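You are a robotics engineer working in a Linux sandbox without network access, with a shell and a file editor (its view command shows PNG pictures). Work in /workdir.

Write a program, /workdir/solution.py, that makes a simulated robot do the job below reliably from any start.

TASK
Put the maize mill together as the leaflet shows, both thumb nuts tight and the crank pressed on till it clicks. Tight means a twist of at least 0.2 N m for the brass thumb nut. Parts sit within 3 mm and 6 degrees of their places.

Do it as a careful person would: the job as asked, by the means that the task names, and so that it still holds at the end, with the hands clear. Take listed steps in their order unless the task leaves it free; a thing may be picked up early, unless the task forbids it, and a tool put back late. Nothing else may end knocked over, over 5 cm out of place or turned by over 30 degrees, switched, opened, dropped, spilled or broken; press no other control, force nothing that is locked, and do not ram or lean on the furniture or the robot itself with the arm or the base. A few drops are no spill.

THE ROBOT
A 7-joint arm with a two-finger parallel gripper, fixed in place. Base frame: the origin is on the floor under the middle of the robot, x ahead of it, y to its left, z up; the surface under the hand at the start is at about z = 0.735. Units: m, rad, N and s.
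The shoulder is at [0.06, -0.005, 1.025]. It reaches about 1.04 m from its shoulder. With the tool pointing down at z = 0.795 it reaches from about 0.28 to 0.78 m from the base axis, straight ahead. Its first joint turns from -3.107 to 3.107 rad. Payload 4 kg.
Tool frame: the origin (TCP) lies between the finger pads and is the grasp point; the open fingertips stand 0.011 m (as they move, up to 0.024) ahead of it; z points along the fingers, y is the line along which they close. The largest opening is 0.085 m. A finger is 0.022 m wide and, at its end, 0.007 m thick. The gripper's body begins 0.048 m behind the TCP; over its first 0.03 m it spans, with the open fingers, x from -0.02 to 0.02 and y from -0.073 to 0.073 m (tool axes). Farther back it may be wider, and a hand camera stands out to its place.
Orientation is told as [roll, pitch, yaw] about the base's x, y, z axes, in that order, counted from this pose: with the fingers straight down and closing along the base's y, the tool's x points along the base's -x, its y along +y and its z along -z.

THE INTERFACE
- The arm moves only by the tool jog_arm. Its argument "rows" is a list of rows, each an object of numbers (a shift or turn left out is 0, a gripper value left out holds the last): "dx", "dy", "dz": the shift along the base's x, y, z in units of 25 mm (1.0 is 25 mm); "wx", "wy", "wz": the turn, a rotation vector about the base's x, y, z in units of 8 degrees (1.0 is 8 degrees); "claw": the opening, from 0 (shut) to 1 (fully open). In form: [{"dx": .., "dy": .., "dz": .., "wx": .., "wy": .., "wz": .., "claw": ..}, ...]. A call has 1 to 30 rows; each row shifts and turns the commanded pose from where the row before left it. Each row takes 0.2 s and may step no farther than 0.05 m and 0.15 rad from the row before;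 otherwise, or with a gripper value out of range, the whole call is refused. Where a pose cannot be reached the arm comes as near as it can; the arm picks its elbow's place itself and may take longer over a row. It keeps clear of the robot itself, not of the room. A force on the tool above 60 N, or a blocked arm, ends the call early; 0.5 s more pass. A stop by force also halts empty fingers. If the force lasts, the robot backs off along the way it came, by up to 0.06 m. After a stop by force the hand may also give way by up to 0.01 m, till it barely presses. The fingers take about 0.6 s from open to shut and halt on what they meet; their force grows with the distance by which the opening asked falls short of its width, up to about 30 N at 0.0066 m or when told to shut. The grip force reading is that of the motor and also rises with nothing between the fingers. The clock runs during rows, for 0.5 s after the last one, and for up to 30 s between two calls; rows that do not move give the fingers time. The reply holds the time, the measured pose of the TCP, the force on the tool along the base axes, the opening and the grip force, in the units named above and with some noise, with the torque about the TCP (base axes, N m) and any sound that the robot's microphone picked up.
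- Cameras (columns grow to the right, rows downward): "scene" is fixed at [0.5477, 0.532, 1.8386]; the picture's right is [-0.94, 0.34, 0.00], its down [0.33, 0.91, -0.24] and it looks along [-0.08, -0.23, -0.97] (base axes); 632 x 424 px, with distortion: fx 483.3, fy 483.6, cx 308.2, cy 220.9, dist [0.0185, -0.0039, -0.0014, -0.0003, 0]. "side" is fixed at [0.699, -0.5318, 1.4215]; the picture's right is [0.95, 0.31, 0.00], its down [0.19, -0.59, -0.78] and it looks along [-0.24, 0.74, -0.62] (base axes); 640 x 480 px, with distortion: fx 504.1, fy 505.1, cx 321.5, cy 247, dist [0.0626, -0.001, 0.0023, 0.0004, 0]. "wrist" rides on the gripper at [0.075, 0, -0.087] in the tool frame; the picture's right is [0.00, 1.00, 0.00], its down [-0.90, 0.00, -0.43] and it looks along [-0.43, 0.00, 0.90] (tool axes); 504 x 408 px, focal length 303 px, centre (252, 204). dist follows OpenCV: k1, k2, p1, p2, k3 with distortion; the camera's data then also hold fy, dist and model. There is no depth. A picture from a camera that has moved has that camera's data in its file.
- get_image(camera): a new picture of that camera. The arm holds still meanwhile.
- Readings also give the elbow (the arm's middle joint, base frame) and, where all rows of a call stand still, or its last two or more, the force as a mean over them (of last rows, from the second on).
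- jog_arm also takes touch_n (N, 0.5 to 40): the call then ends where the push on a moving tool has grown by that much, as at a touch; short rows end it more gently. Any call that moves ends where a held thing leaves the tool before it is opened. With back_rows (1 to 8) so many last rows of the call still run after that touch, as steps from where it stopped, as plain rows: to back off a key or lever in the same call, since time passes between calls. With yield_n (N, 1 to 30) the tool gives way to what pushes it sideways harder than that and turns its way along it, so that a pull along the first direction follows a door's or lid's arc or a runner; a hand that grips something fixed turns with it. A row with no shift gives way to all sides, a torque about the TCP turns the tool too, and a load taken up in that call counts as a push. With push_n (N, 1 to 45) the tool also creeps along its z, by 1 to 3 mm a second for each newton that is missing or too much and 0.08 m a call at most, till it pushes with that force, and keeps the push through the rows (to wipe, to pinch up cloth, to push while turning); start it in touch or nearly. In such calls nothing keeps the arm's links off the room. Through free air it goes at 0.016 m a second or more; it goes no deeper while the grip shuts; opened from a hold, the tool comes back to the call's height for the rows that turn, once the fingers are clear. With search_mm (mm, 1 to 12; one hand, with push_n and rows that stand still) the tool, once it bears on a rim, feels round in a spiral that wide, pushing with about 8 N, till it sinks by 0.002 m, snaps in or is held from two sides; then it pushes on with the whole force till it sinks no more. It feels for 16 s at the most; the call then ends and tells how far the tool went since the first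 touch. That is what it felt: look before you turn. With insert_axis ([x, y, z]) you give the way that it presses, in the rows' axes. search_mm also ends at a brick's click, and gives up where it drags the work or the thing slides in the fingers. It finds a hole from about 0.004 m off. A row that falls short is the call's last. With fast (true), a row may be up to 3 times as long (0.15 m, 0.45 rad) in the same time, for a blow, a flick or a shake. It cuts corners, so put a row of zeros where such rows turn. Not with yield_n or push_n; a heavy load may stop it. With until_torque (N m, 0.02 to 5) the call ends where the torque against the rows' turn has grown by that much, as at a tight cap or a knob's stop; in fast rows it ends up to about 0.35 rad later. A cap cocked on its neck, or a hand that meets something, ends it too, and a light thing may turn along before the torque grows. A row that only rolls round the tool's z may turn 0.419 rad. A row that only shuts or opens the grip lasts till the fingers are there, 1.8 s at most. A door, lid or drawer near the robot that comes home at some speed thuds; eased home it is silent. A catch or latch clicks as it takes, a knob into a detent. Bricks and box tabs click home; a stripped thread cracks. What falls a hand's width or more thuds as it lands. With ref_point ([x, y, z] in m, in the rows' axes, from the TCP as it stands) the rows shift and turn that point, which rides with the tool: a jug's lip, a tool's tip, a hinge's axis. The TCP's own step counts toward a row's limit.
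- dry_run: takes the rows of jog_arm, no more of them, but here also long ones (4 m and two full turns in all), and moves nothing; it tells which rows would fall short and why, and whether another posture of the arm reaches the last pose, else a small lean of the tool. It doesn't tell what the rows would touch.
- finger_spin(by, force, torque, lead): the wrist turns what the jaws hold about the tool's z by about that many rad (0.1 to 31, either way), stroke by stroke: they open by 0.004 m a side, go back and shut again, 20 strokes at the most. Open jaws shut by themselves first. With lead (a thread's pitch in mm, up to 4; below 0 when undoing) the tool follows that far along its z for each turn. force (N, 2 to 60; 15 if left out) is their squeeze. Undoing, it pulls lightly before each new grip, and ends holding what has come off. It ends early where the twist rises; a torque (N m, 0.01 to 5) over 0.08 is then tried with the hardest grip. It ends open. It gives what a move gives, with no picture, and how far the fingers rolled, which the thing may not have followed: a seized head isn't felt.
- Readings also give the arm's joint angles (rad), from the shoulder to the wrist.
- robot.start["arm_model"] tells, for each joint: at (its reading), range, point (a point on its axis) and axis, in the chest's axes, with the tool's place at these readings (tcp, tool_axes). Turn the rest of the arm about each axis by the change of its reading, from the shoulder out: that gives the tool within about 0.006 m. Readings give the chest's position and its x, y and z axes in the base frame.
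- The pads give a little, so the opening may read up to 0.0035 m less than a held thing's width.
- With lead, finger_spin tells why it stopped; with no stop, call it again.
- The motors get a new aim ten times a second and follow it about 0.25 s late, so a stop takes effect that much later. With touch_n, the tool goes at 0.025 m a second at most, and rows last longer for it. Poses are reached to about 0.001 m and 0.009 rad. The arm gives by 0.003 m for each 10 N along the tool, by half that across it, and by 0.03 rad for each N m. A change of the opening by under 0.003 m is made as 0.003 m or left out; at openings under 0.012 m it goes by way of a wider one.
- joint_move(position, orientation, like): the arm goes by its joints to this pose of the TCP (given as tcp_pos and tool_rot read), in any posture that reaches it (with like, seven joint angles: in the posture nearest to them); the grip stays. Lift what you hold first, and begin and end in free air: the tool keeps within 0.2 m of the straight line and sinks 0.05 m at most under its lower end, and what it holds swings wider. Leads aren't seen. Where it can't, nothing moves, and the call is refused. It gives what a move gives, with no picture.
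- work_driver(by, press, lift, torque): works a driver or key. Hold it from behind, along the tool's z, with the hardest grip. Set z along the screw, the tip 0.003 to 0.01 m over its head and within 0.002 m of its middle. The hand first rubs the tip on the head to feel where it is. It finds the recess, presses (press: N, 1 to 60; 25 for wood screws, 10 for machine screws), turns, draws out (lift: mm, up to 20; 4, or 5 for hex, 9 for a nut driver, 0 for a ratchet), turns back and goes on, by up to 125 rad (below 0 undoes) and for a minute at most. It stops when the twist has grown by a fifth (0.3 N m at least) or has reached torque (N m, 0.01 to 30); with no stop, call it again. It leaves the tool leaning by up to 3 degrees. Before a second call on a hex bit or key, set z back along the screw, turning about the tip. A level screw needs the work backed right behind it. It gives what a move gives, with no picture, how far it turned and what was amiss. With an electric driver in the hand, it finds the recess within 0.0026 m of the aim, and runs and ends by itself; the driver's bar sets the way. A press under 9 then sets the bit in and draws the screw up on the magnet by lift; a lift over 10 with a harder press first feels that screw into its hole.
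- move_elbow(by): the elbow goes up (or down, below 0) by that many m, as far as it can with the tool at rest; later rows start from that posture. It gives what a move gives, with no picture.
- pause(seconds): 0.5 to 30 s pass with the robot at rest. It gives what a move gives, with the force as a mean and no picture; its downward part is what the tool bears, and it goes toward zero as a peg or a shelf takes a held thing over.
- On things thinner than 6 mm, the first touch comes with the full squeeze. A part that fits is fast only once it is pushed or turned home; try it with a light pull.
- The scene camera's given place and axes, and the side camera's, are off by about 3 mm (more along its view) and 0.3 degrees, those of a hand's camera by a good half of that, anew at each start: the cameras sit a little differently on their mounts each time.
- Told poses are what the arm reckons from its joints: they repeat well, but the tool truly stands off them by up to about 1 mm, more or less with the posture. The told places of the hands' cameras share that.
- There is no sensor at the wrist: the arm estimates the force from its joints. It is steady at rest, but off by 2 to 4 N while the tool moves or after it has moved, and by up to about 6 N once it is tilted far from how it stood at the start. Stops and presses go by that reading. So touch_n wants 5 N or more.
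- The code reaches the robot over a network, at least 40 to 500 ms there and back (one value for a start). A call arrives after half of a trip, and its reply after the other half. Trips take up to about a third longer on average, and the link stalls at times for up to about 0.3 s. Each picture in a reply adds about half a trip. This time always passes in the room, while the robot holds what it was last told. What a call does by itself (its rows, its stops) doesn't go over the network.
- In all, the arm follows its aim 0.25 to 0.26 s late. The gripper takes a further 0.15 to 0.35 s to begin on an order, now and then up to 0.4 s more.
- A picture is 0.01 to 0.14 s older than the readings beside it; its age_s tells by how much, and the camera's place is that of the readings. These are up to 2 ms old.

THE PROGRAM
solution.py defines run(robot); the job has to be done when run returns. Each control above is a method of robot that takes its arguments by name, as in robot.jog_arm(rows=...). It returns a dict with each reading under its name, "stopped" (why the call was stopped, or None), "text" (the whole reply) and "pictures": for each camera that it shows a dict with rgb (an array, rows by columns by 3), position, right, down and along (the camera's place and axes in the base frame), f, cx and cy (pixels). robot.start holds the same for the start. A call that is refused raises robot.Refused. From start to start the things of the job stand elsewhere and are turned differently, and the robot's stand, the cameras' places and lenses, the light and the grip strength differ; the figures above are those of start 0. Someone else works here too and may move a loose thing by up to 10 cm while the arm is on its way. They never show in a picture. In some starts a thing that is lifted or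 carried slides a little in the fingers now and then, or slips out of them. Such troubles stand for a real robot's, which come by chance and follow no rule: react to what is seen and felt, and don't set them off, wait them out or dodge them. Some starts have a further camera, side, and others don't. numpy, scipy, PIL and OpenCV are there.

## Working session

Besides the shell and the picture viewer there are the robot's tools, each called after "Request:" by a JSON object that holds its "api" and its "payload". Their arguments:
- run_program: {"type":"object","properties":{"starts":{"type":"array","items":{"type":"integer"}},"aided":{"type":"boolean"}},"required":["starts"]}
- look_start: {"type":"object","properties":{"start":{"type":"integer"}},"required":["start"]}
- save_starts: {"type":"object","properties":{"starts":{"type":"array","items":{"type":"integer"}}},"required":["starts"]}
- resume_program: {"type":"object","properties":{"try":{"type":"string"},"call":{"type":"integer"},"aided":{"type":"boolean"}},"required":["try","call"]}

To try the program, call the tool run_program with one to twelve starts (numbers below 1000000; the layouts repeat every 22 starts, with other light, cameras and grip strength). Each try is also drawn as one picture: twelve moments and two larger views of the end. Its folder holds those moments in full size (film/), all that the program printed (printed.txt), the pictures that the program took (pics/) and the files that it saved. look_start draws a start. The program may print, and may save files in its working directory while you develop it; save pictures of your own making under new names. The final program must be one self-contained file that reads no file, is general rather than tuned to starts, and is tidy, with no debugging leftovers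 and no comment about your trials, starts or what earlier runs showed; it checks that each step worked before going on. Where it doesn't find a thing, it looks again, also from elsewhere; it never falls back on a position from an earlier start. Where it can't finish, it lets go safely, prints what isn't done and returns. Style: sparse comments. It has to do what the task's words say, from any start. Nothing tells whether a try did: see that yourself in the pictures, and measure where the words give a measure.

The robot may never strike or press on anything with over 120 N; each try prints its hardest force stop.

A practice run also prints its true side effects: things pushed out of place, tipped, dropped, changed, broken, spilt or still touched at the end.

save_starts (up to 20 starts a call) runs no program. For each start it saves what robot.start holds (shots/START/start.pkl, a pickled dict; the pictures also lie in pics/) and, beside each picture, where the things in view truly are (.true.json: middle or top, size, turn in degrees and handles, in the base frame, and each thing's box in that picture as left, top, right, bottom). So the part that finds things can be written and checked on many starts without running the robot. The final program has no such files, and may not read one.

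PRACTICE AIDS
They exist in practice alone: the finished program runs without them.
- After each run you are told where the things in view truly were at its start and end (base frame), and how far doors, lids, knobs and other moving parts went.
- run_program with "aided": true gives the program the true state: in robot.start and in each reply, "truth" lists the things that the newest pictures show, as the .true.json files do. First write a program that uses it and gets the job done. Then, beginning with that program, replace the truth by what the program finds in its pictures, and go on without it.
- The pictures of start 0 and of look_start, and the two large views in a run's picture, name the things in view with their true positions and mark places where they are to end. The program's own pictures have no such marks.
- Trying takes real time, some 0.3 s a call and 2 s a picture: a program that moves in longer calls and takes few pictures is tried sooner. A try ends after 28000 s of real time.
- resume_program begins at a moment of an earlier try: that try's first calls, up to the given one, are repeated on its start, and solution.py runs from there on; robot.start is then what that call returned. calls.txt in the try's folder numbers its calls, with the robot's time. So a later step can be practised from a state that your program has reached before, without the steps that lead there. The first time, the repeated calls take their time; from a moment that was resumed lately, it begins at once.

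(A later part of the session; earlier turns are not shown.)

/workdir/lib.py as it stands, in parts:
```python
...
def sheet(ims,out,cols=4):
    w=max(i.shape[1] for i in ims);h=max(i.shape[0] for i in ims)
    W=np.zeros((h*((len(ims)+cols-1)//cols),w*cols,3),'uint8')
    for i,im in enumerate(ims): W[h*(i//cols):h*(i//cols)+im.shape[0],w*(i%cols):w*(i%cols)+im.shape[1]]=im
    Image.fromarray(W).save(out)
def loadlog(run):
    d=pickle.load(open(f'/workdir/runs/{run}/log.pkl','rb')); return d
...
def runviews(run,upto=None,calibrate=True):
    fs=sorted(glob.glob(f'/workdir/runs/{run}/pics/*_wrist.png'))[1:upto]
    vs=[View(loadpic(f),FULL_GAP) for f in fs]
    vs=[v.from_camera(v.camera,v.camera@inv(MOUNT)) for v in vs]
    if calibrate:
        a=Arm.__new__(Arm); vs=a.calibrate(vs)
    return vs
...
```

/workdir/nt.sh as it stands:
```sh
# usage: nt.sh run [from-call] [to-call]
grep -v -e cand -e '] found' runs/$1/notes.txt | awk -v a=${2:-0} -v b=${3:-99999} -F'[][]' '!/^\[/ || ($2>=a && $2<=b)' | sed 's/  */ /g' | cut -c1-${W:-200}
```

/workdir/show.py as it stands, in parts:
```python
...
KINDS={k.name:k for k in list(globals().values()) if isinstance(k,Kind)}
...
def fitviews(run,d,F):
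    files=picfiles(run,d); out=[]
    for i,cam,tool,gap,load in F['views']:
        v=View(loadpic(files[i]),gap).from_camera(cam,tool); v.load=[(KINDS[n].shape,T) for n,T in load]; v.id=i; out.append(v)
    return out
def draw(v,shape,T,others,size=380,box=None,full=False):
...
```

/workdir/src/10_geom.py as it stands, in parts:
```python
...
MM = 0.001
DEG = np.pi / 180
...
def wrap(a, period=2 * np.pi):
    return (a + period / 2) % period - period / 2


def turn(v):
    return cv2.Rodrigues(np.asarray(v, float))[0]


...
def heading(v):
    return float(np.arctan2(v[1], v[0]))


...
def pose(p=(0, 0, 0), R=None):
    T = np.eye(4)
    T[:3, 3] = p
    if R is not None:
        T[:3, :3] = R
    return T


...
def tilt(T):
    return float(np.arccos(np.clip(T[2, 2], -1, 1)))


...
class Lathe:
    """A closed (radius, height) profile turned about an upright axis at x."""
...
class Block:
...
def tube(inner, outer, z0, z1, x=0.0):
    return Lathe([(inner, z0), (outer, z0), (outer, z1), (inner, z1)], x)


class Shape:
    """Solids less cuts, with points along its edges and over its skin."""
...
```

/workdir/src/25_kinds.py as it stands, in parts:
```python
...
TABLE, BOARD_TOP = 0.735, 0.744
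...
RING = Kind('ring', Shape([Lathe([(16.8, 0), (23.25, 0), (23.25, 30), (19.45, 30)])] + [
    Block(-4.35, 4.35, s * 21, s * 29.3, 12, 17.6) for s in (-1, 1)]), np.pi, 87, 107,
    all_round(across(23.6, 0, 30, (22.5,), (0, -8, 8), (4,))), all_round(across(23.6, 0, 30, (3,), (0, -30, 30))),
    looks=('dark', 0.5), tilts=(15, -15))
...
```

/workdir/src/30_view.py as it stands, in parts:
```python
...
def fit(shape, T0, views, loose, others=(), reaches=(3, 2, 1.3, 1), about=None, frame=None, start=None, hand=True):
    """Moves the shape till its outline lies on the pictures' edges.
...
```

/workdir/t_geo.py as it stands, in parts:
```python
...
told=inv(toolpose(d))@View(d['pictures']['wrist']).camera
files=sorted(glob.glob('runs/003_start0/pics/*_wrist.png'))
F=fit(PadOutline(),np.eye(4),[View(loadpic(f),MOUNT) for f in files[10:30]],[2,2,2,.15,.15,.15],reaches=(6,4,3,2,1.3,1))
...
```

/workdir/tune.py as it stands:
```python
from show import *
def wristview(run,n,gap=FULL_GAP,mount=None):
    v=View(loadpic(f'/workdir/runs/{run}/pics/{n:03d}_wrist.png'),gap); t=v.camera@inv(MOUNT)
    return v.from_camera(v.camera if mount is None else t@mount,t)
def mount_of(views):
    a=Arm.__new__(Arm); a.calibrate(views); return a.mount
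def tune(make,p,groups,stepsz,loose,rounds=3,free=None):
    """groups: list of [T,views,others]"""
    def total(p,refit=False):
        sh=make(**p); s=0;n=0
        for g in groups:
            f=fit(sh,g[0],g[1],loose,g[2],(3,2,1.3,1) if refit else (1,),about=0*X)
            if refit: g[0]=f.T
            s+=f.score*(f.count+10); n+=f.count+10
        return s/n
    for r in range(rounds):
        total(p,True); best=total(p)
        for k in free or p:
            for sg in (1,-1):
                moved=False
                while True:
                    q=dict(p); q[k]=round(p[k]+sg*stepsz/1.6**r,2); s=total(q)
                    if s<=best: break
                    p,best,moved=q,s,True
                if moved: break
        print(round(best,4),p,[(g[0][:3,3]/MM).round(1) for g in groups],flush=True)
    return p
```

```bash
cd /workdir && sh nt.sh 008_start10 185 | grep -v -e settled -e '#.* flat'
```

```text
[190] #42 mill foot 0.68 [0.71 0.75 0.6 ] 1332 moved [ 0.45 0.03 -0.29 0.06 -0.01 -0.07]
[190] #43 mill chamber 0.68 [0.64 0.7 0.72] 1769 moved [-0.06 0.74 0.64 -0.17 0.12 -0.01]
[190] SEATED chamber [-0.65 0.45 79.64] 0.15
[191] STEP 4 clock 323.10 cpu 38.39
[191] PLAN ring 0 True 6.77 lean 0.26
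[197] #44 measure ring 0.69 [0.75 0.65] 484 moved [ 1.01 0.14 -0.52 -0.42 -0.59 0.31]
[202] #46 measure ring 0.68 [0.73 0.62 0.7 ] 720 moved [ 0.44 -0.04 -0.22 -0.02 -0.58 -0.03]
[208] gripped ring 46.40 47.20 34.50 [-0.49 -1.28 -1.47]
[209] #48 hold ring 0.58 [0.61] 216 moved [ 0.3 -0.05 0.15 0. 0.09 -0.14]
[209] #49 free ring 0.62 [0.65] 215 moved [ 0.76 -0.15 -0.13 0.08 0.66 -1.21]
[217] #50 hold ring 0.66 [0.7 0.67 0.64] 648 moved [ 0.26 -0.08 0.21 0.03 0.04 -0.06]
[217] #51 free ring 0.66 [0.7 0.67 0.64] 648 moved [ 0.33 -0.11 0.19 0.09 0.1 -0.72]
[217] #52 mill foot 0.70 [0.79 0.66 0.71] 1239 moved [-0.07 -0.21 0.03 -0.05 -0.01 0.04]
[217] #53 mill chamber 0.69 [0.74 0.72 0.6 ] 1248 moved [ 0.1 -0.22 0.24 -0. -0.04 -0.02]
[223] sink 101.00 True 100.55 [-0.2 -2. -1.3] [ 0.23 -0.02 0. ]
[224] sink 91.00 True 90.35 [-0.8 -1.1 -1.1] [ 0.07 -0.09 0.1 ]
[225] halted stopped in row 9: the force on the tool changed by [ 0. -2.9 -0.7] [ 0.83 0.75 0.03 1.3 -0.02 1.09 1.04] [0.12 0.24 8.56]
[225] sink 79.00 False 88.55 [ 0. -2.9 -0.7] [ 0.27 -0.02 0.18]
[236] #54 mill foot 0.74 [0.7 0.86 0.7 ] 1453 moved [ 0.03 0.2 -0.02 -0.01 0.02 0.02]
[236] #55 mill ring 0.68 [0.66 0.69 0.72] 625 moved [ 0.12 1.28 1.53 0.23 -0.3 -0.07]
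[236] SEATED ring [-0.86 0.98 88.53] 0.36
[237] STEP 5 clock 380.80 cpu 43.31
[237] PLAN spindle 0 True 5.07 lean 15.00
[242] #56 measure spindle 0.75 [0.74 0.88] 134 moved [ 0.78 0.11 0.2 0.04 0.33 -0. ]
[246] #58 measure spindle 0.75 [0.74 0.87 0.74] 200 moved [-0.15 0.02 0.16 0.02 0.14 -0. ]
[248] gripped spindle 10.10 9.40 35.20 [ 0.29 -1.06 -0.94]
[249] #60 hold spindle 0.56 [0.64] 72 moved [ 0.02 -0.11 -0.02 0.02 0.01 0.01]
[249] #61 free spindle 0.56 [0.64] 72 moved [-0.33 -0.17 0.81 0.05 0.03 0.14]
[258] #62 hold spindle 0.59 [0.67 0.59 0.57] 213 moved [ 0.07 0.12 0.02 -0.08 0.04 -0.15]
[258] #63 free spindle 0.62 [0.68 0.65 0.63] 225 moved [-0.95 0.22 2.58 -0.07 0.47 -0.4 ]
[258] #64 mill foot 0.82 [0.81 0.83 0.83] 1529 moved [-0.14 0.32 0.71 0.02 0.01 -0.03]
[258] #65 mill chamber 0.66 [0.66 0.67 0.67] 1377 moved [-0.43 -0.58 -0.16 -0.8 0.76 -0.02]
[264] sink 83.00 True 82.43 [ 0.6 -1.4 -1.3] [ 0.27 -0.01 0.18]
[265] halted stopped in row 10: the force on the tool changed b [-0.5 -1.7 -1.2] [ 0.96 0.51 0.23 1.56 -0.15 0.83 0.09] [0.27 0.22 8.81]
[265] sink 71.00 False 79.63 [-0.5 -1.7 -1.2] [ 0.23 -0.24 0.11]
[277] #66 mill foot 0.83 [0.82 0.84 0.84] 1525 moved [ 0.02 -0.1 -0.08 -0.02 0.02 0.04]
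[277] #67 mill spindle 0.63 [0.5 0.69 0.79] 194 moved [-0.54 0.03 0.05 -0.18 0.08 -0. ]
[277] SEATED spindle [-0.39 -0.44 79.05] 0.23
[278] STEP 6 clock 434.20 cpu 45.99
[278] PLAN cone 0 True 7.25 lean 35.00
[283] #68 measure cone 0.56 [0.56 0.59] 246 moved [ 0.6 -0.46 0.16 -0.01 0.26 0.02]
[289] #70 measure cone 0.53 [0.54 0.6 0.5 ] 369 moved [ 0.12 0.14 -0.79 0.14 0.98 0. ]
[292] gripped cone 21.20 21.00 34.70 [-0.36 -1.41 -2.18]
[293] #72 hold cone 0.48 [0.53] 97 moved [ 0.14 -0.1 0.08 0.02 0.02 -0.04]
[293] #73 free cone 0.61 [0.67] 98 moved [ 0.74 0.92 0.45 -0.29 2.04 1.15]
[302] #74 hold cone 0.51 [0.54 0.52 0.52] 291 moved [ 0.1 -0.06 0.11 0. -0.01 0.01]
[302] #75 free cone 0.57 [0.58 0.59 0.6 ] 288 moved [0.11 0.19 1.37 0.02 2.01 0.95]
[302] #76 mill foot 0.70 [0.75 0.68 0.69] 891 moved [ 0.54 -0.21 -0.11 0.02 -0.02 -0.14]
[302] #77 mill spindle 0.73 [0.72 0.74 0.77] 474 moved [ 0.08 0.41 -0.2 0.18 -0.16 -0. ]
[306] sink 211.00 True 210.56 [-0.1 -1.6 -3. ] [ 0.4 -0.15 0.31]
[307] sink 97.00 True 98.17 [ 0.2 -0.6 -3. ] [ 0.55 -0.16 0.27]
[308] halted stopped in row 11: the force on the tool changed b [-1. -1.5 -1.7] [1.03 0.49 0.12 1.99 1.05 0.21 1.73] [-0.86 -1.58 7.71]
[308] sink 85.00 False 92.87 [-1. -1.5 -1.7] [ 0.59 -0.39 0.36]
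[319] #78 mill foot 0.67 [0.63 0.76 0.66] 1179 moved [ 0.2 0.2 -0.02 0.06 -0.06 -0.01]
[319] #79 mill cone 0.37 [0.39 0.38 0.38] 214 moved [ 0.42 -0.16 -0.91 -1.02 1.52 0.01]
[319] SEATED cone [ 0.4 0.07 92.09] 1.74
[320] STEP 7 clock 493.70 cpu 48.73
[320] PLAN hopper 0 True 2.79 lean 33.00
[326] #80 measure hopper 0.55 [0.59 0.52] 817 moved [ 0.01 -0.02 -0.82 -0.8 0.11 -0.04]
[331] #82 measure hopper 0.53 [0.61 0.5 0.49] 1220 moved [-0.67 0.23 -0.34 -0.02 0.64 -0.06]
[334] gripped hopper 5.30 3.50 32.90 [-0.87 -3.5 -0.3 ]
[335] #84 hold hopper 0.42 [0.43] 332 moved [-0.8 -0.18 -0.24 0.23 -0.17 -0.35]
[335] #85 free hopper 0.46 [0.48] 329 moved [-0.97 0.54 -1.88 -0. -0.57 -0.3 ]
[344] #86 hold hopper 0.44 [0.45 0.45 0.43] 1002 moved [-0.86 -0.15 -0.41 0.44 -0.18 -0.41]
[344] #87 free hopper 0.44 [0.46 0.45 0.43] 978 moved [-1.1 -0.14 -0.73 0.48 -0.5 -0.49]
[344] #88 mill foot 0.71 [0.87 0.7 0.6 ] 1613 moved [-1.17 0.09 0.22 -0.05 0.08 0.18]
[344] #89 mill ring 0.61 [0.67 0.63 0.46] 401 moved [-0.2 0.74 0.16 0.04 -0.03 0.02]
[349] sink 111.00 True 110.27 [-1.8 -2.8 -2.2] [ 0.38 -0.24 -0.01]
[350] halted stopped in row 10: the force on the tool changed b [-2. -4.2 -0.4] [ 0.47 0.52 0.03 1.82 -0.85 0.73 0.19] [1.66 0.93 7.07]
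[350] sink 99.00 False 106.93 [-2. -4.2 -0.4] [ 0.41 -0.34 -0.02]
[362] #90 mill foot 0.66 [0.61 0.74 0.66] 1785 moved [ 0.13 0.31 0.11 0. 0.06 -0.05]
[362] #91 mill hopper 0.56 [0.54 0.61 0.53] 952 moved [-0.06 2.07 -1.19 -0.12 0.14 0.04]
[362] SEATED hopper [ -1.51 1.51 105.81] 0.23
[363] STEP 8 clock 552.00 cpu 50.11
[363] PLAN long pillar -1 True 4.69 lean 0.26
[368] #92 measure long pillar 0.79 [0.85 0.77] 314 moved [ 0.48 0.09 -0.13 -0.19 0.09 0. ]
[373] #94 measure long pillar 0.80 [0.84 0.76 0.83] 471 moved [ 0.05 -0.28 -0.14 -0.22 0.06 -0.03]
[375] gripped long pillar 21.60 21.80 34.80 [ 0.31 -0.71 0.7 ]
[376] #96 hold long pillar 0.67 [0.73] 127 moved [-0. 0.42 0.09 -0.16 -0.03 -0. ]
[376] #97 free long pillar 0.70 [0.76] 127 moved [-0.2 0.64 -0.32 -0.49 -0.57 -0.08]
[385] #98 hold long pillar 0.35 [0.45 0.43 0.2 ] 336 moved [-0.03 0.14 -0.06 -0.03 0.01 -0. ]
[385] #99 free long pillar 0.40 [0.47 0.46 0.3 ] 345 moved [ 3.15 0.18 4.15 0.04 2.62 -0.06]
[385] #100 mill foot 0.66 [0.7 0.61 0.67] 1262 moved [ 0.34 -0.9 -0.03 0. -0.1 -0.05]
[391] sink 179.00 True 178.19 [-1.6 -1.6 -2. ] [-0.1 -0.11 0.03]
[392] halted stopped in row 22: the force on the tool changed b [-3.3 -3.2 -0.2] [ 0.81 0.75 -0.24 1.16 0.17 1.27 1.31] [-0.77 -0.01 4.84]
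[392] sink 92.00 False 98.58 [-3.3 -3.2 -0.2] [ 0.38 -0.17 0.11]
[393] jog_arm {'push_n': 10, 'search_mm': 4, 'insert_axis': [0, 0, -1]} [-2.58 -1.91 6.24] 20.40 ['ft_torque: [0.05, -0.03, 0.31]', 'grasp_force: 35.2', 'the tool went since the first touch: [-0.0009,
[393] searched 98.07
[394] halted stopped in row 2: the force on the tool changed by [ 0.3 -0.2 -0.4] [ 0.81 0.73 -0.25 1.2 0.17 1.23 1.3 ] [-0.1 0. 5.97]
[394] sink 92.00 False 97.97 [ 0.3 -0.2 -0.4] [0.06 0.02 0.31]
[395] jog_arm {'push_n': 10, 'search_mm': 4, 'insert_axis': [0, 0, -1]} [-0.32 -0.76 6.94] 20.40 ['ft_torque: [-0.01, -0.14, 0.01]', 'grasp_force: 34.7', 'the tool went since the first touch: [-0.0004
[395] searched 97.67
[396] halted stopped in row 2: the force on the tool changed by [-0.5 -0.8 -0.4] [ 0.81 0.73 -0.26 1.2 0.18 1.23 1.26] [0.2 0.1 5.67]
[396] sink 92.00 False 97.67 [-0.5 -0.8 -0.4] [ 0.08 -0.06 -0.03]
[397] jog_arm {'push_n': 10, 'search_mm': 4, 'insert_axis': [0, 0, -1]} [-0.27 -2.1 6.36] 20.40 ['ft_torque: [0.18, 0.16, -0.04]', 'grasp_force: 34.5', 'the tool went since the first touch: [-0.0002, 
[397] searched 97.59
[397] TROUBLE the long pillar does not go down
[397] cpu 65.23
```

```bash
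cd /workdir && python show.py 008_start10 96 98 70 74:2 83 86:2 79 62:2f 91:1
```

```text
(no output)
```

View /workdir/v/a.png

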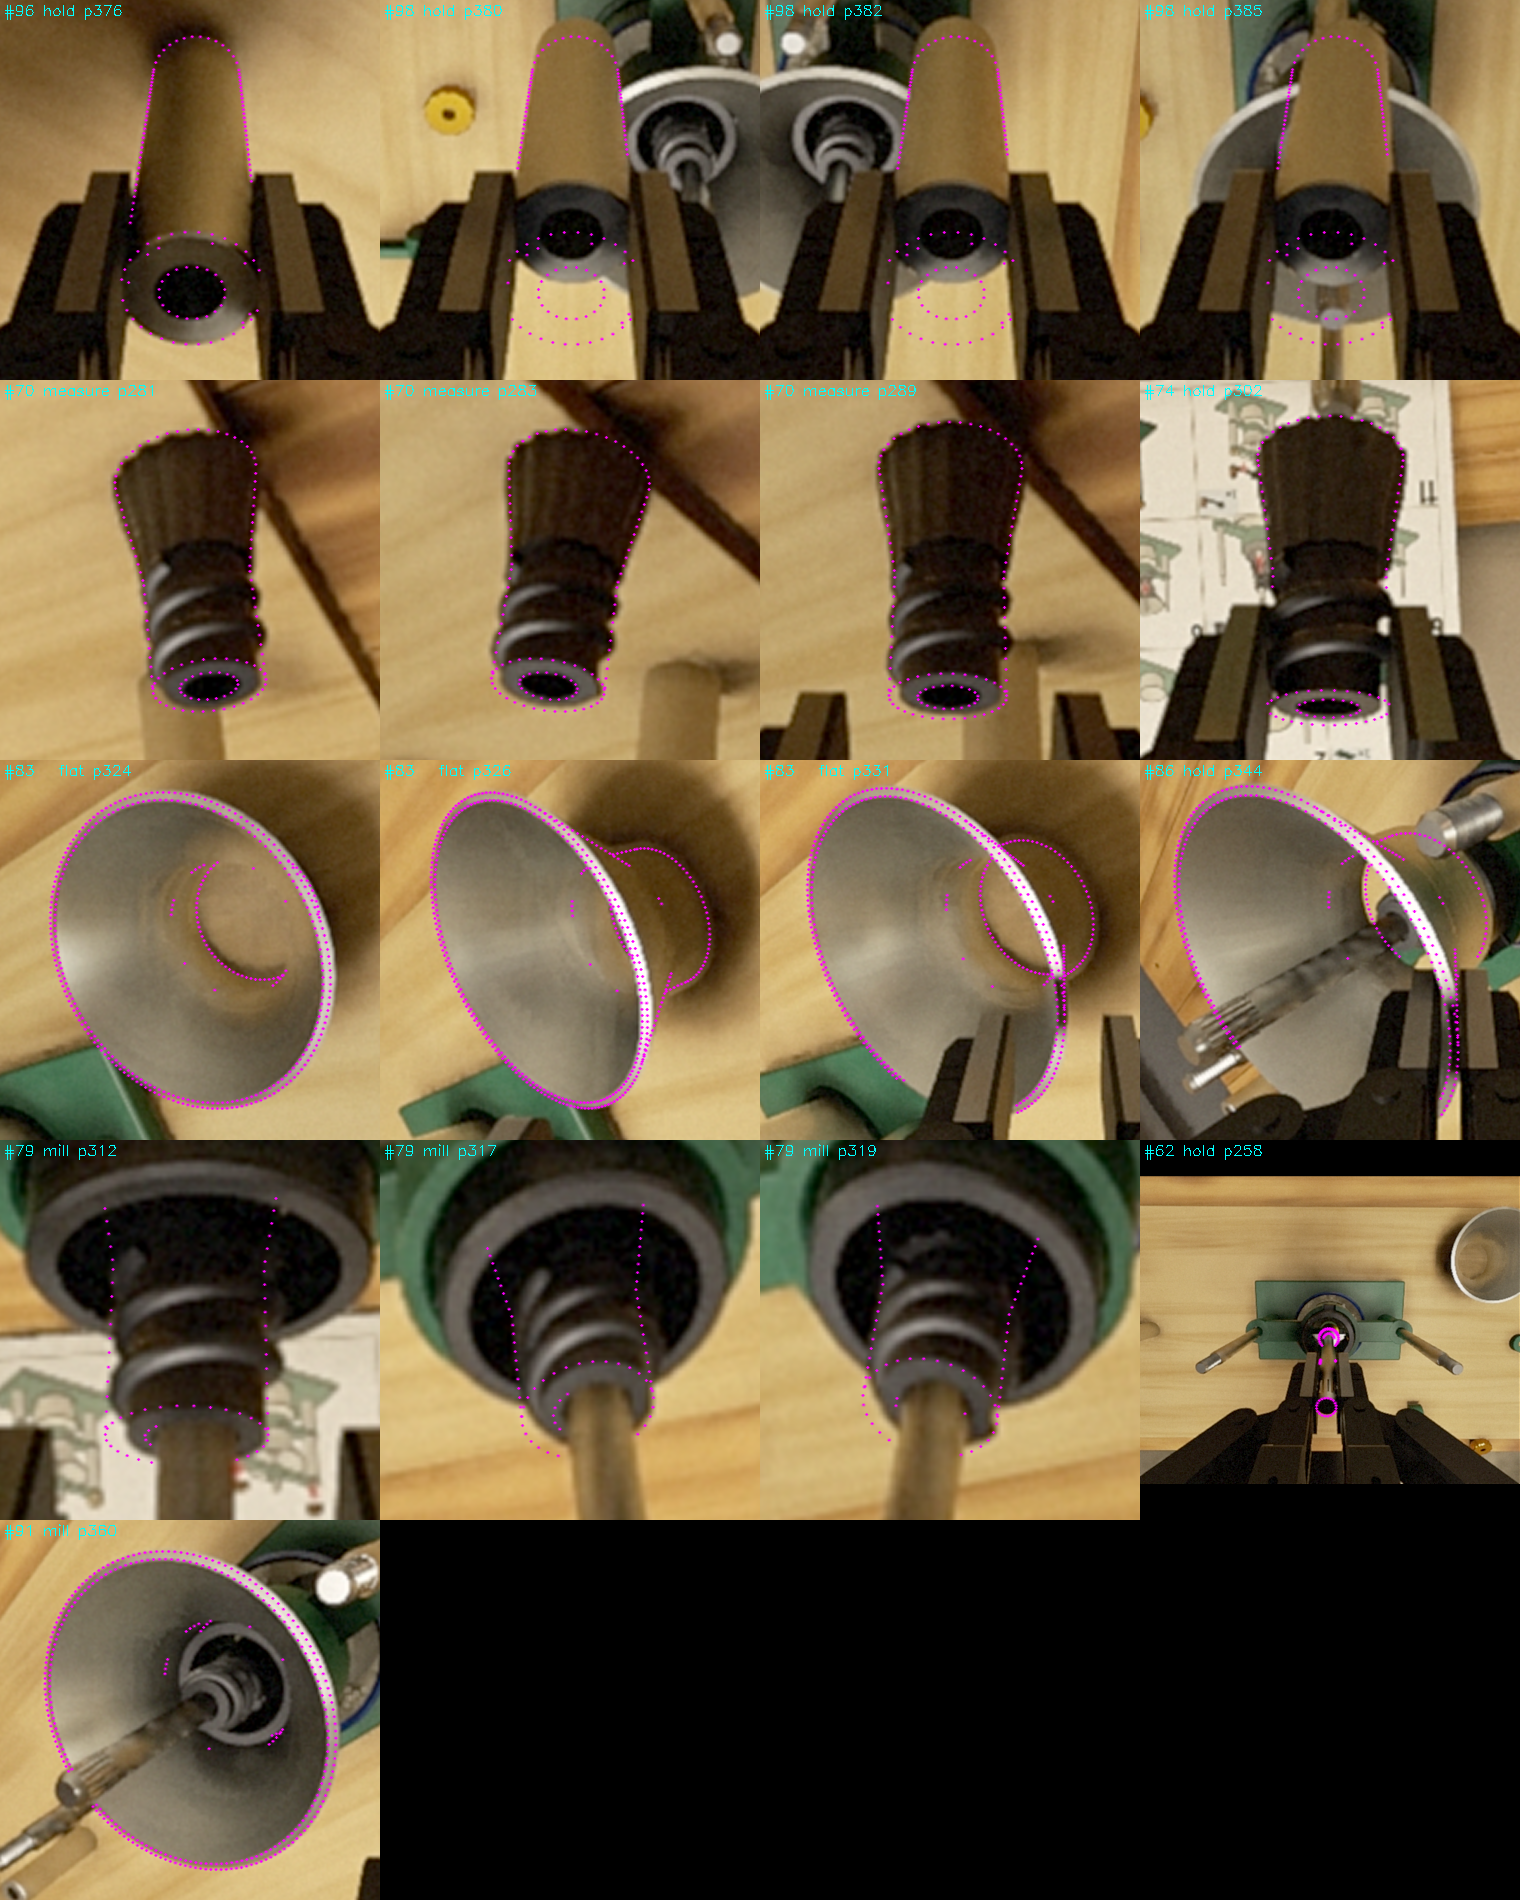

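```bash
cd /workdir && cat >> tune.py <<'E'
def groups(runs,kind,label='  flat',last=True):
    out=[]
    for run in runs:
        d=loadlog(run); Fs=[F for F in d['fits'] if F['kind']==kind and F['label']==label]
        for F in Fs:
            if len(F['views'])>=3: out.append([F['T'],fitviews(run,d,F),[(KINDS[k].shape,T) for k,T in F['others']]])
    return out
def report(sh,g,out=None,loose=(2,2,2,3,3,3)):
    ims=[]
    for gg in g:
        f=fit(sh,gg[0],gg[1],loose,gg[2]); print(round(f.score,3),'tilt',round(tilt(f.T)/DEG,2),((f.T-gg[0])[:3,3]/MM).round(2),round(f.T[2,3]/MM,1))
        ims+=[draw(v,sh,gg[0],gg[2]) for v in gg[1]]
    return ims
E
cat > t1.py <<'E'
from tune import *
old=lambda ns,T:[T,[wristview('003_start0',n,mount=M) for n in ns],[]]
M=mount_of([wristview('003_start0',n) for n in (222,226,230,235,128,146,114)])
if sys.argv[1]=='a':
    def cone(ri=5.3,rb=14.55,h1=25,r1=10.6,rc=8.8,h=50):
        return Shape([Lathe([(ri,0),(rb,0),(r1,h1),(rc,h1+.01),(rc,h),(ri,h)])])
    g=groups(['008_start10'],'cone')+[old((204,208,213,217),pose([.037,.502,.744]))]
    p=tune(cone,dict(ri=5.3,rb=14.55,h1=25,r1=10.6,rc=8.8,h=50),g,.4,[1,1,.3,.05,.05,1],3); ims=report(cone(**p),g)[:4]
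    def hopper(ri=25.3,ro=26.8,h1=19,rt=50.5,rl=52,hl=55,h=57,rti=49.5):
        return Shape([Lathe([(ri,0),(ro,0),(ro,h1),(rl,hl),(rt+1,h),(rti,h),(ri,h1)])])
    g=groups(['008_start10'],'hopper')+[old((75,80,84,89),pose([.619,.21,.744]))]
    p=tune(hopper,dict(ri=25.3,ro=26.8,h1=19,rt=50.5,rl=52,hl=55,h=57,rti=49.5),g,.5,[1,1,.3,.05,.05,1],3); ims+=report(hopper(**p),g)
    sheet(ims,'v/a.png',4)
else:
    def spindle(r=4.95,rc=9.1,z0=10,z1=14,h=138,c=1):
        return Shape([Lathe([(0,0),(r,0),(r,z0),(rc,z0),(rc,z1),(r,z1),(r,h-2*c),(r-c,h),(0,h)])])
    g=groups(['008_start10'],'spindle')+groups(['008_start10'],'spindle','mill')
    p=tune(spindle,dict(r=4.95,rc=9.1,z0=10,z1=14,h=138,c=1),g,.3,[1,1,.3,.5,.5,1],2); report(spindle(**p),g)
    ims=[]
    for run in ('008_start0','008_start1','008_start5','008_start10'):
        ims+=report(RING.shape,groups([run],'ring'))
    sheet(ims,'v/b.png',3)
E
export OMP_NUM_THREADS=1; python t1.py a > o1.txt & python t1.py b > o2.txt; wait; cat o1.txt o2.txt
```

```text
0.6491 {'ri': 5.3, 'rb': 14.95, 'h1': 24.2, 'r1': 11.0, 'rc': 9.2, 'h': 49.6} [array([ 87.6, 638.8, 743.9]), array([ 38. , 501.9, 743.9])]
0.6617 {'ri': 5.3, 'rb': 14.95, 'h1': 23.7, 'r1': 11.25, 'rc': 8.95, 'h': 49.35} [array([ 88.3, 639. , 743.9]), array([ 38.1, 502. , 744. ])]
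0.6638 {'ri': 5.3, 'rb': 14.95, 'h1': 23.38, 'r1': 11.09, 'rc': 8.95, 'h': 49.19} [array([ 88.5, 639. , 744. ]), array([ 38.1, 502. , 744.2])]
0.672 tilt 0.49 [-0.3  -0.12  0.19] 744.2
0.662 tilt 0.24 [0.09 0.02 0.34] 744.6
0.6469 {'ri': 25.3, 'ro': 28.8, 'h1': 19.5, 'rt': 51.0, 'rl': 52, 'hl': 55.5, 'h': 56.5, 'rti': 49.5} [array([640.3, 333.3, 743.6]), array([619.6, 210.1, 743.9])]
0.6694 {'ri': 25.3, 'ro': 28.8, 'h1': 18.88, 'rt': 50.69, 'rl': 52.31, 'hl': 55.5, 'h': 56.5, 'rti': 49.19} [array([640.3, 333.3, 743.7]), array([619.6, 210.1, 743.8])]
0.6826 {'ri': 25.1, 'ro': 28.8, 'h1': 18.68, 'rt': 50.89, 'rl': 52.11, 'hl': 56.1, 'h': 56.5, 'rti': 49.19} [array([640.5, 333.1, 743.9]), array([619.6, 210.1, 744.2])]
0.654 tilt 0.62 [-0.49  0.35 -0.36] 743.5
0.715 tilt 0.33 [ 0.21 -0.07 -0.27] 743.9
0.7293 {'r': 4.65, 'rc': 9.4, 'z0': 10.3, 'z1': 13.7, 'h': 138, 'c': 1} [array([795.9, 211.5, 744. ]), array([449.1, 409.2, 823. ]), array([449.8, 409.4, 822.6])]
0.7441 {'r': 4.84, 'rc': 9.4, 'z0': 10.68, 'z1': 13.51, 'h': 137.81, 'c': 1} [array([795.8, 211.5, 744. ]), array([449.1, 409.2, 823. ]), array([449.6, 409.3, 822.6])]
0.79 tilt 0.35 [-0.01 -0.    0.33] 744.3
0.663 tilt 0.23 [-0.01 -0.02  0.11] 823.1
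0.758 tilt 0.03 [0.01 0.01 0.09] 822.7
0.637 tilt 0.7 [ 0.16  0.14 -0.02] 743.7
0.73 tilt 0.35 [ 0.03  0.1  -0.  ] 744.0
0.682 tilt 0.6 [0.34 0.13 0.32] 744.7
0.676 tilt 0.66 [ 0.17 -0.04 -0.08] 743.4
```

View /workdir/v/a.png

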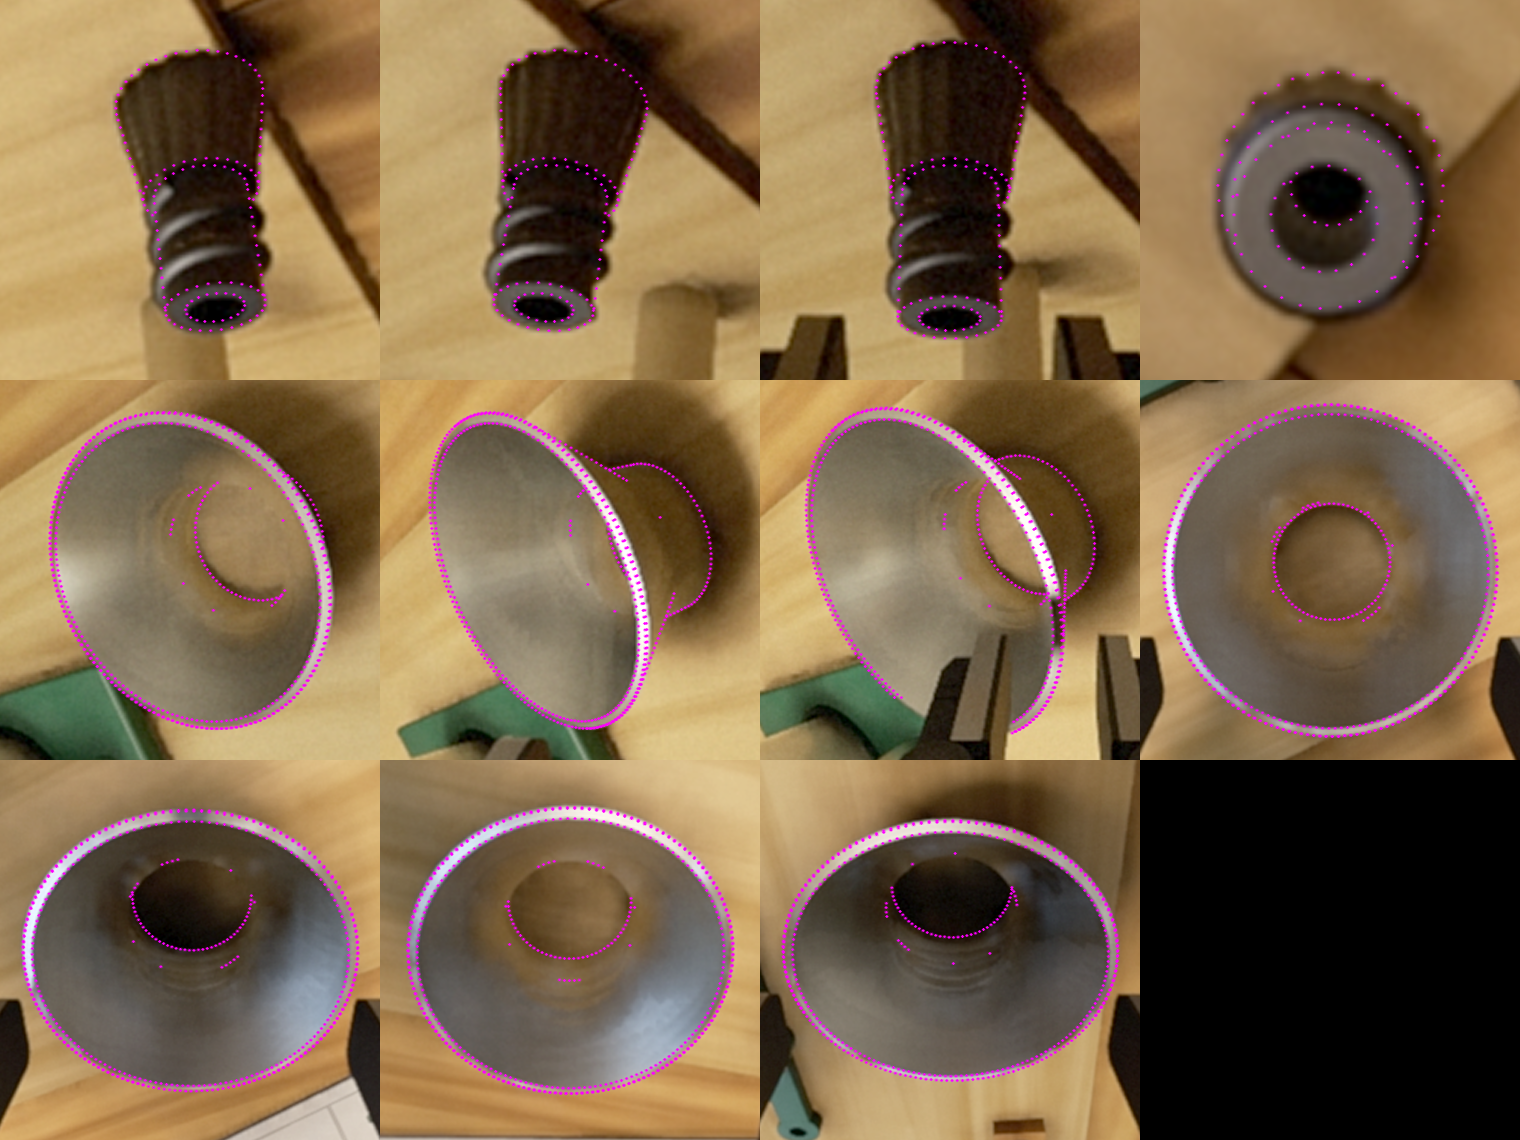

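View /workdir/v/b.png

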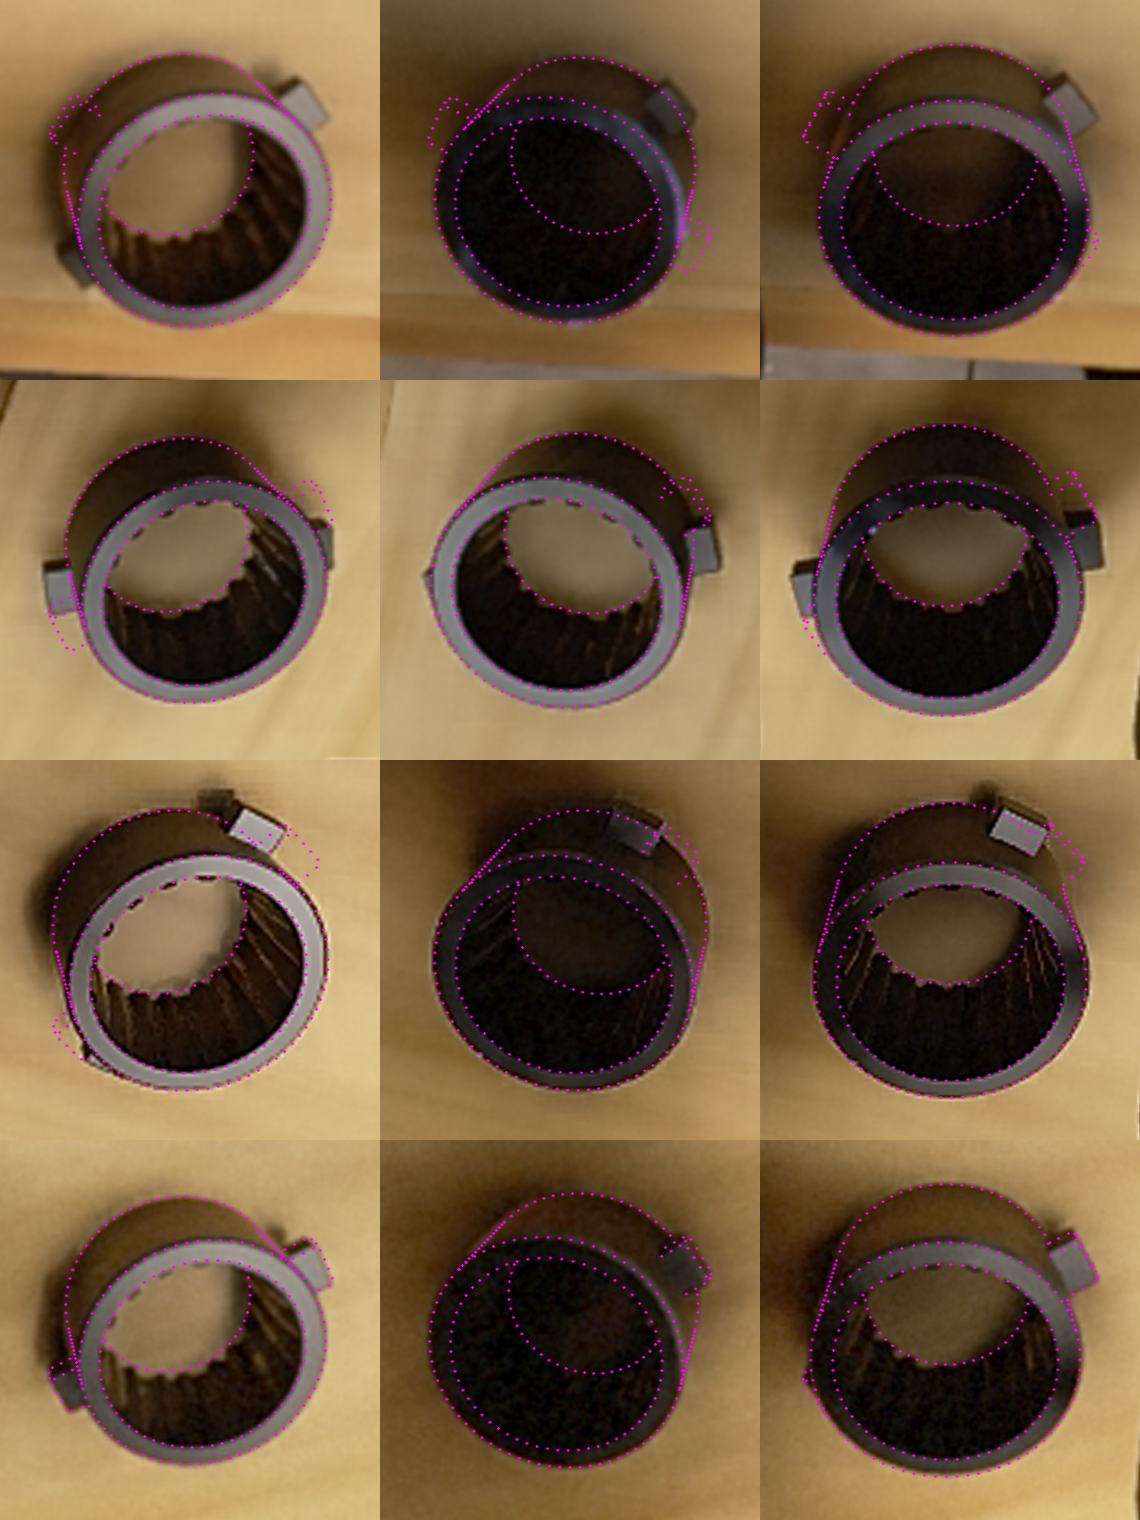

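```bash
cd /workdir && cat > t1.py <<'E'
from tune import *
if sys.argv[1]=='a':
    def ch(w=10.85,t=9.35,ei=5.5,eo=12.85,sw=3.1,sh=8.3,ri=21.1,ro=29.95,h=28,rw=25.55,fl=8.35,bi=5.55,bo=9.7,bh=10.2,nw=6.1,nz=20):
        return Shape([s for side in (-1,1) for s in (Block(side*26.5,side*(75-5.8),-w,w,0,t),tube(ei,eo,0,t,side*75))]+[Block(s*7,s*22,-sw,sw,0,sh) for s in (-1,1)]+[
        Lathe([(ri,0),(ro,0),(ro,h),(rw,h),(rw,fl),(ri,fl)]),tube(bi,bo,0,bh)],[Block(-nw,nw,s*22,s*32,nz,40) for s in (-1,1)])
    import inspect
    p={k:v.default for k,v in inspect.signature(ch).parameters.items()}
    g=groups(['008_start10','008_start0'],'chamber')
    for x in g: x[0][2,3]=BOARD_TOP
    g+=groups(['008_start5'],'chamber','mill')[:1]; g[-1][0][2,3]=BOARD_TOP+.079
    p=tune(ch,p,g,.4,[1,1,.05,.05,.05,1],2); ims=report(ch(**p),g); sheet(ims,'v/a.png',3)
else:
    def ring(ri=16.8,ro=23.25,rt=19.45,h=30,w=4.35,l=29.3,z0=12,z1=17.6):
        return Shape([Lathe([(ri,0),(ro,0),(ro,h),(rt,h)])]+[Block(-w,w,s*21,s*l,z0,z1) for s in (-1,1)])
    LUGS=Shape(RING.shape.solids[1:],step=1); BODY=Shape(RING.shape.solids[:1])
    def scan(T,vs):
        sc=[fit(LUGS,T@pose(R=turn(Z*a*DEG)),vs,[.01,.01,.01,.01,.01,1.5],[(BODY,T)],(1.3,)) for a in range(0,180,4)]
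        o=np.argsort([-f.score for f in sc]); b=sc[o[0]]
        second=max(f.score for f in sc if abs(wrap(heading(f.T[:,0])-heading(b.T[:,0]),np.pi))>12*DEG)
        print('yaw',round(heading(b.T[:,0])/DEG,1),round(b.score,2),round(second,2)); return b.T
    G=[]
    for run in ('008_start0','008_start1','008_start5','008_start10'):
        g=groups([run],'ring')[0]; t=time.time(); scan(g[0],runviews(run,11)); g[0]=scan(g[0],g[1][:2]); G.append(g); print(time.time()-t)
    import inspect
    p={k:v.default for k,v in inspect.signature(ring).parameters.items()}
    p=tune(ring,p,G,.3,[1,1,.2,.05,.05,1],2); report(ring(**p),G)
E
export OMP_NUM_THREADS=1; python t1.py a > o1.txt & python t1.py b > o2.txt; wait; cat o1.txt o2.txt
```

```text
0.6891 {'w': 10.45, 't': 9.75, 'ei': 5.5, 'eo': 12.85, 'sw': 3.1, 'sh': 8.3, 'ri': 21.1, 'ro': 29.95, 'h': 28, 'rw': 25.55, 'fl': 8.35, 'bi': 5.15, 'bo': 9.7, 'bh': 10.2, 'nw': 6.1, 'nz': 20.4} [array([322.5, 663.6, 744. ]), array([293. , 614.2, 744. ]), array([534.4, -12.5, 823. ])]
0.6938 {'w': 10.7, 't': 9.5, 'ei': 5.5, 'eo': 12.85, 'sw': 3.1, 'sh': 8.3, 'ri': 21.1, 'ro': 29.95, 'h': 28, 'rw': 25.8, 'fl': 8.35, 'bi': 5.15, 'bo': 9.7, 'bh': 10.2, 'nw': 6.6, 'nz': 19.9} [array([322.5, 663.6, 743.9]), array([293. , 614.3, 744. ]), array([534.5, -12.5, 823.1])]
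0.665 tilt 0.21 [-0.07 -0.23 -0.51] 743.4
0.679 tilt 0.2 [-0.03 -0.05  0.  ] 744.0
0.752 tilt 0.48 [-0.04 -0.03  0.03] 823.1
yaw 86.8 0.53 0.38
yaw 87.5 0.59 0.36
0.7750217914581299
yaw 118.5 0.66 0.41
yaw 118.6 0.71 0.35
0.7935192584991455
yaw 81.7 0.62 0.39
yaw 81.1 0.63 0.36
0.8130464553833008
yaw 54.5 0.66 0.34
yaw 54.7 0.64 0.33
0.8172779083251953
0.7293 {'ri': 16.8, 'ro': 23.55, 'rt': 19.45, 'h': 29.7, 'w': 4.65, 'l': 29.3, 'z0': 9.6, 'z1': 17.0} [array([101. , 390.9, 743.7]), array([412. , 417.4, 743.9]), array([457.7, 238.9, 744.4]), array([187.6, 535.5, 743.4])]
0.7305 {'ri': 16.61, 'ro': 23.55, 'rt': 19.45, 'h': 29.7, 'w': 4.65, 'l': 29.3, 'z0': 9.79, 'z1': 17.0} [array([100.9, 390.8, 743.6]), array([412.2, 417.2, 743.9]), array([457.5, 239. , 744.4]), array([187.5, 535.4, 743.3])]
0.694 tilt 0.92 [-0.06  0.31 -0.05] 743.6
0.807 tilt 0.45 [-0.01  0.01 -0.18] 743.7
0.761 tilt 0.74 [ 0.17  0.08 -0.01] 744.4
0.68 tilt 0.8 [ 0.09  0.22 -0.07] 743.3
```

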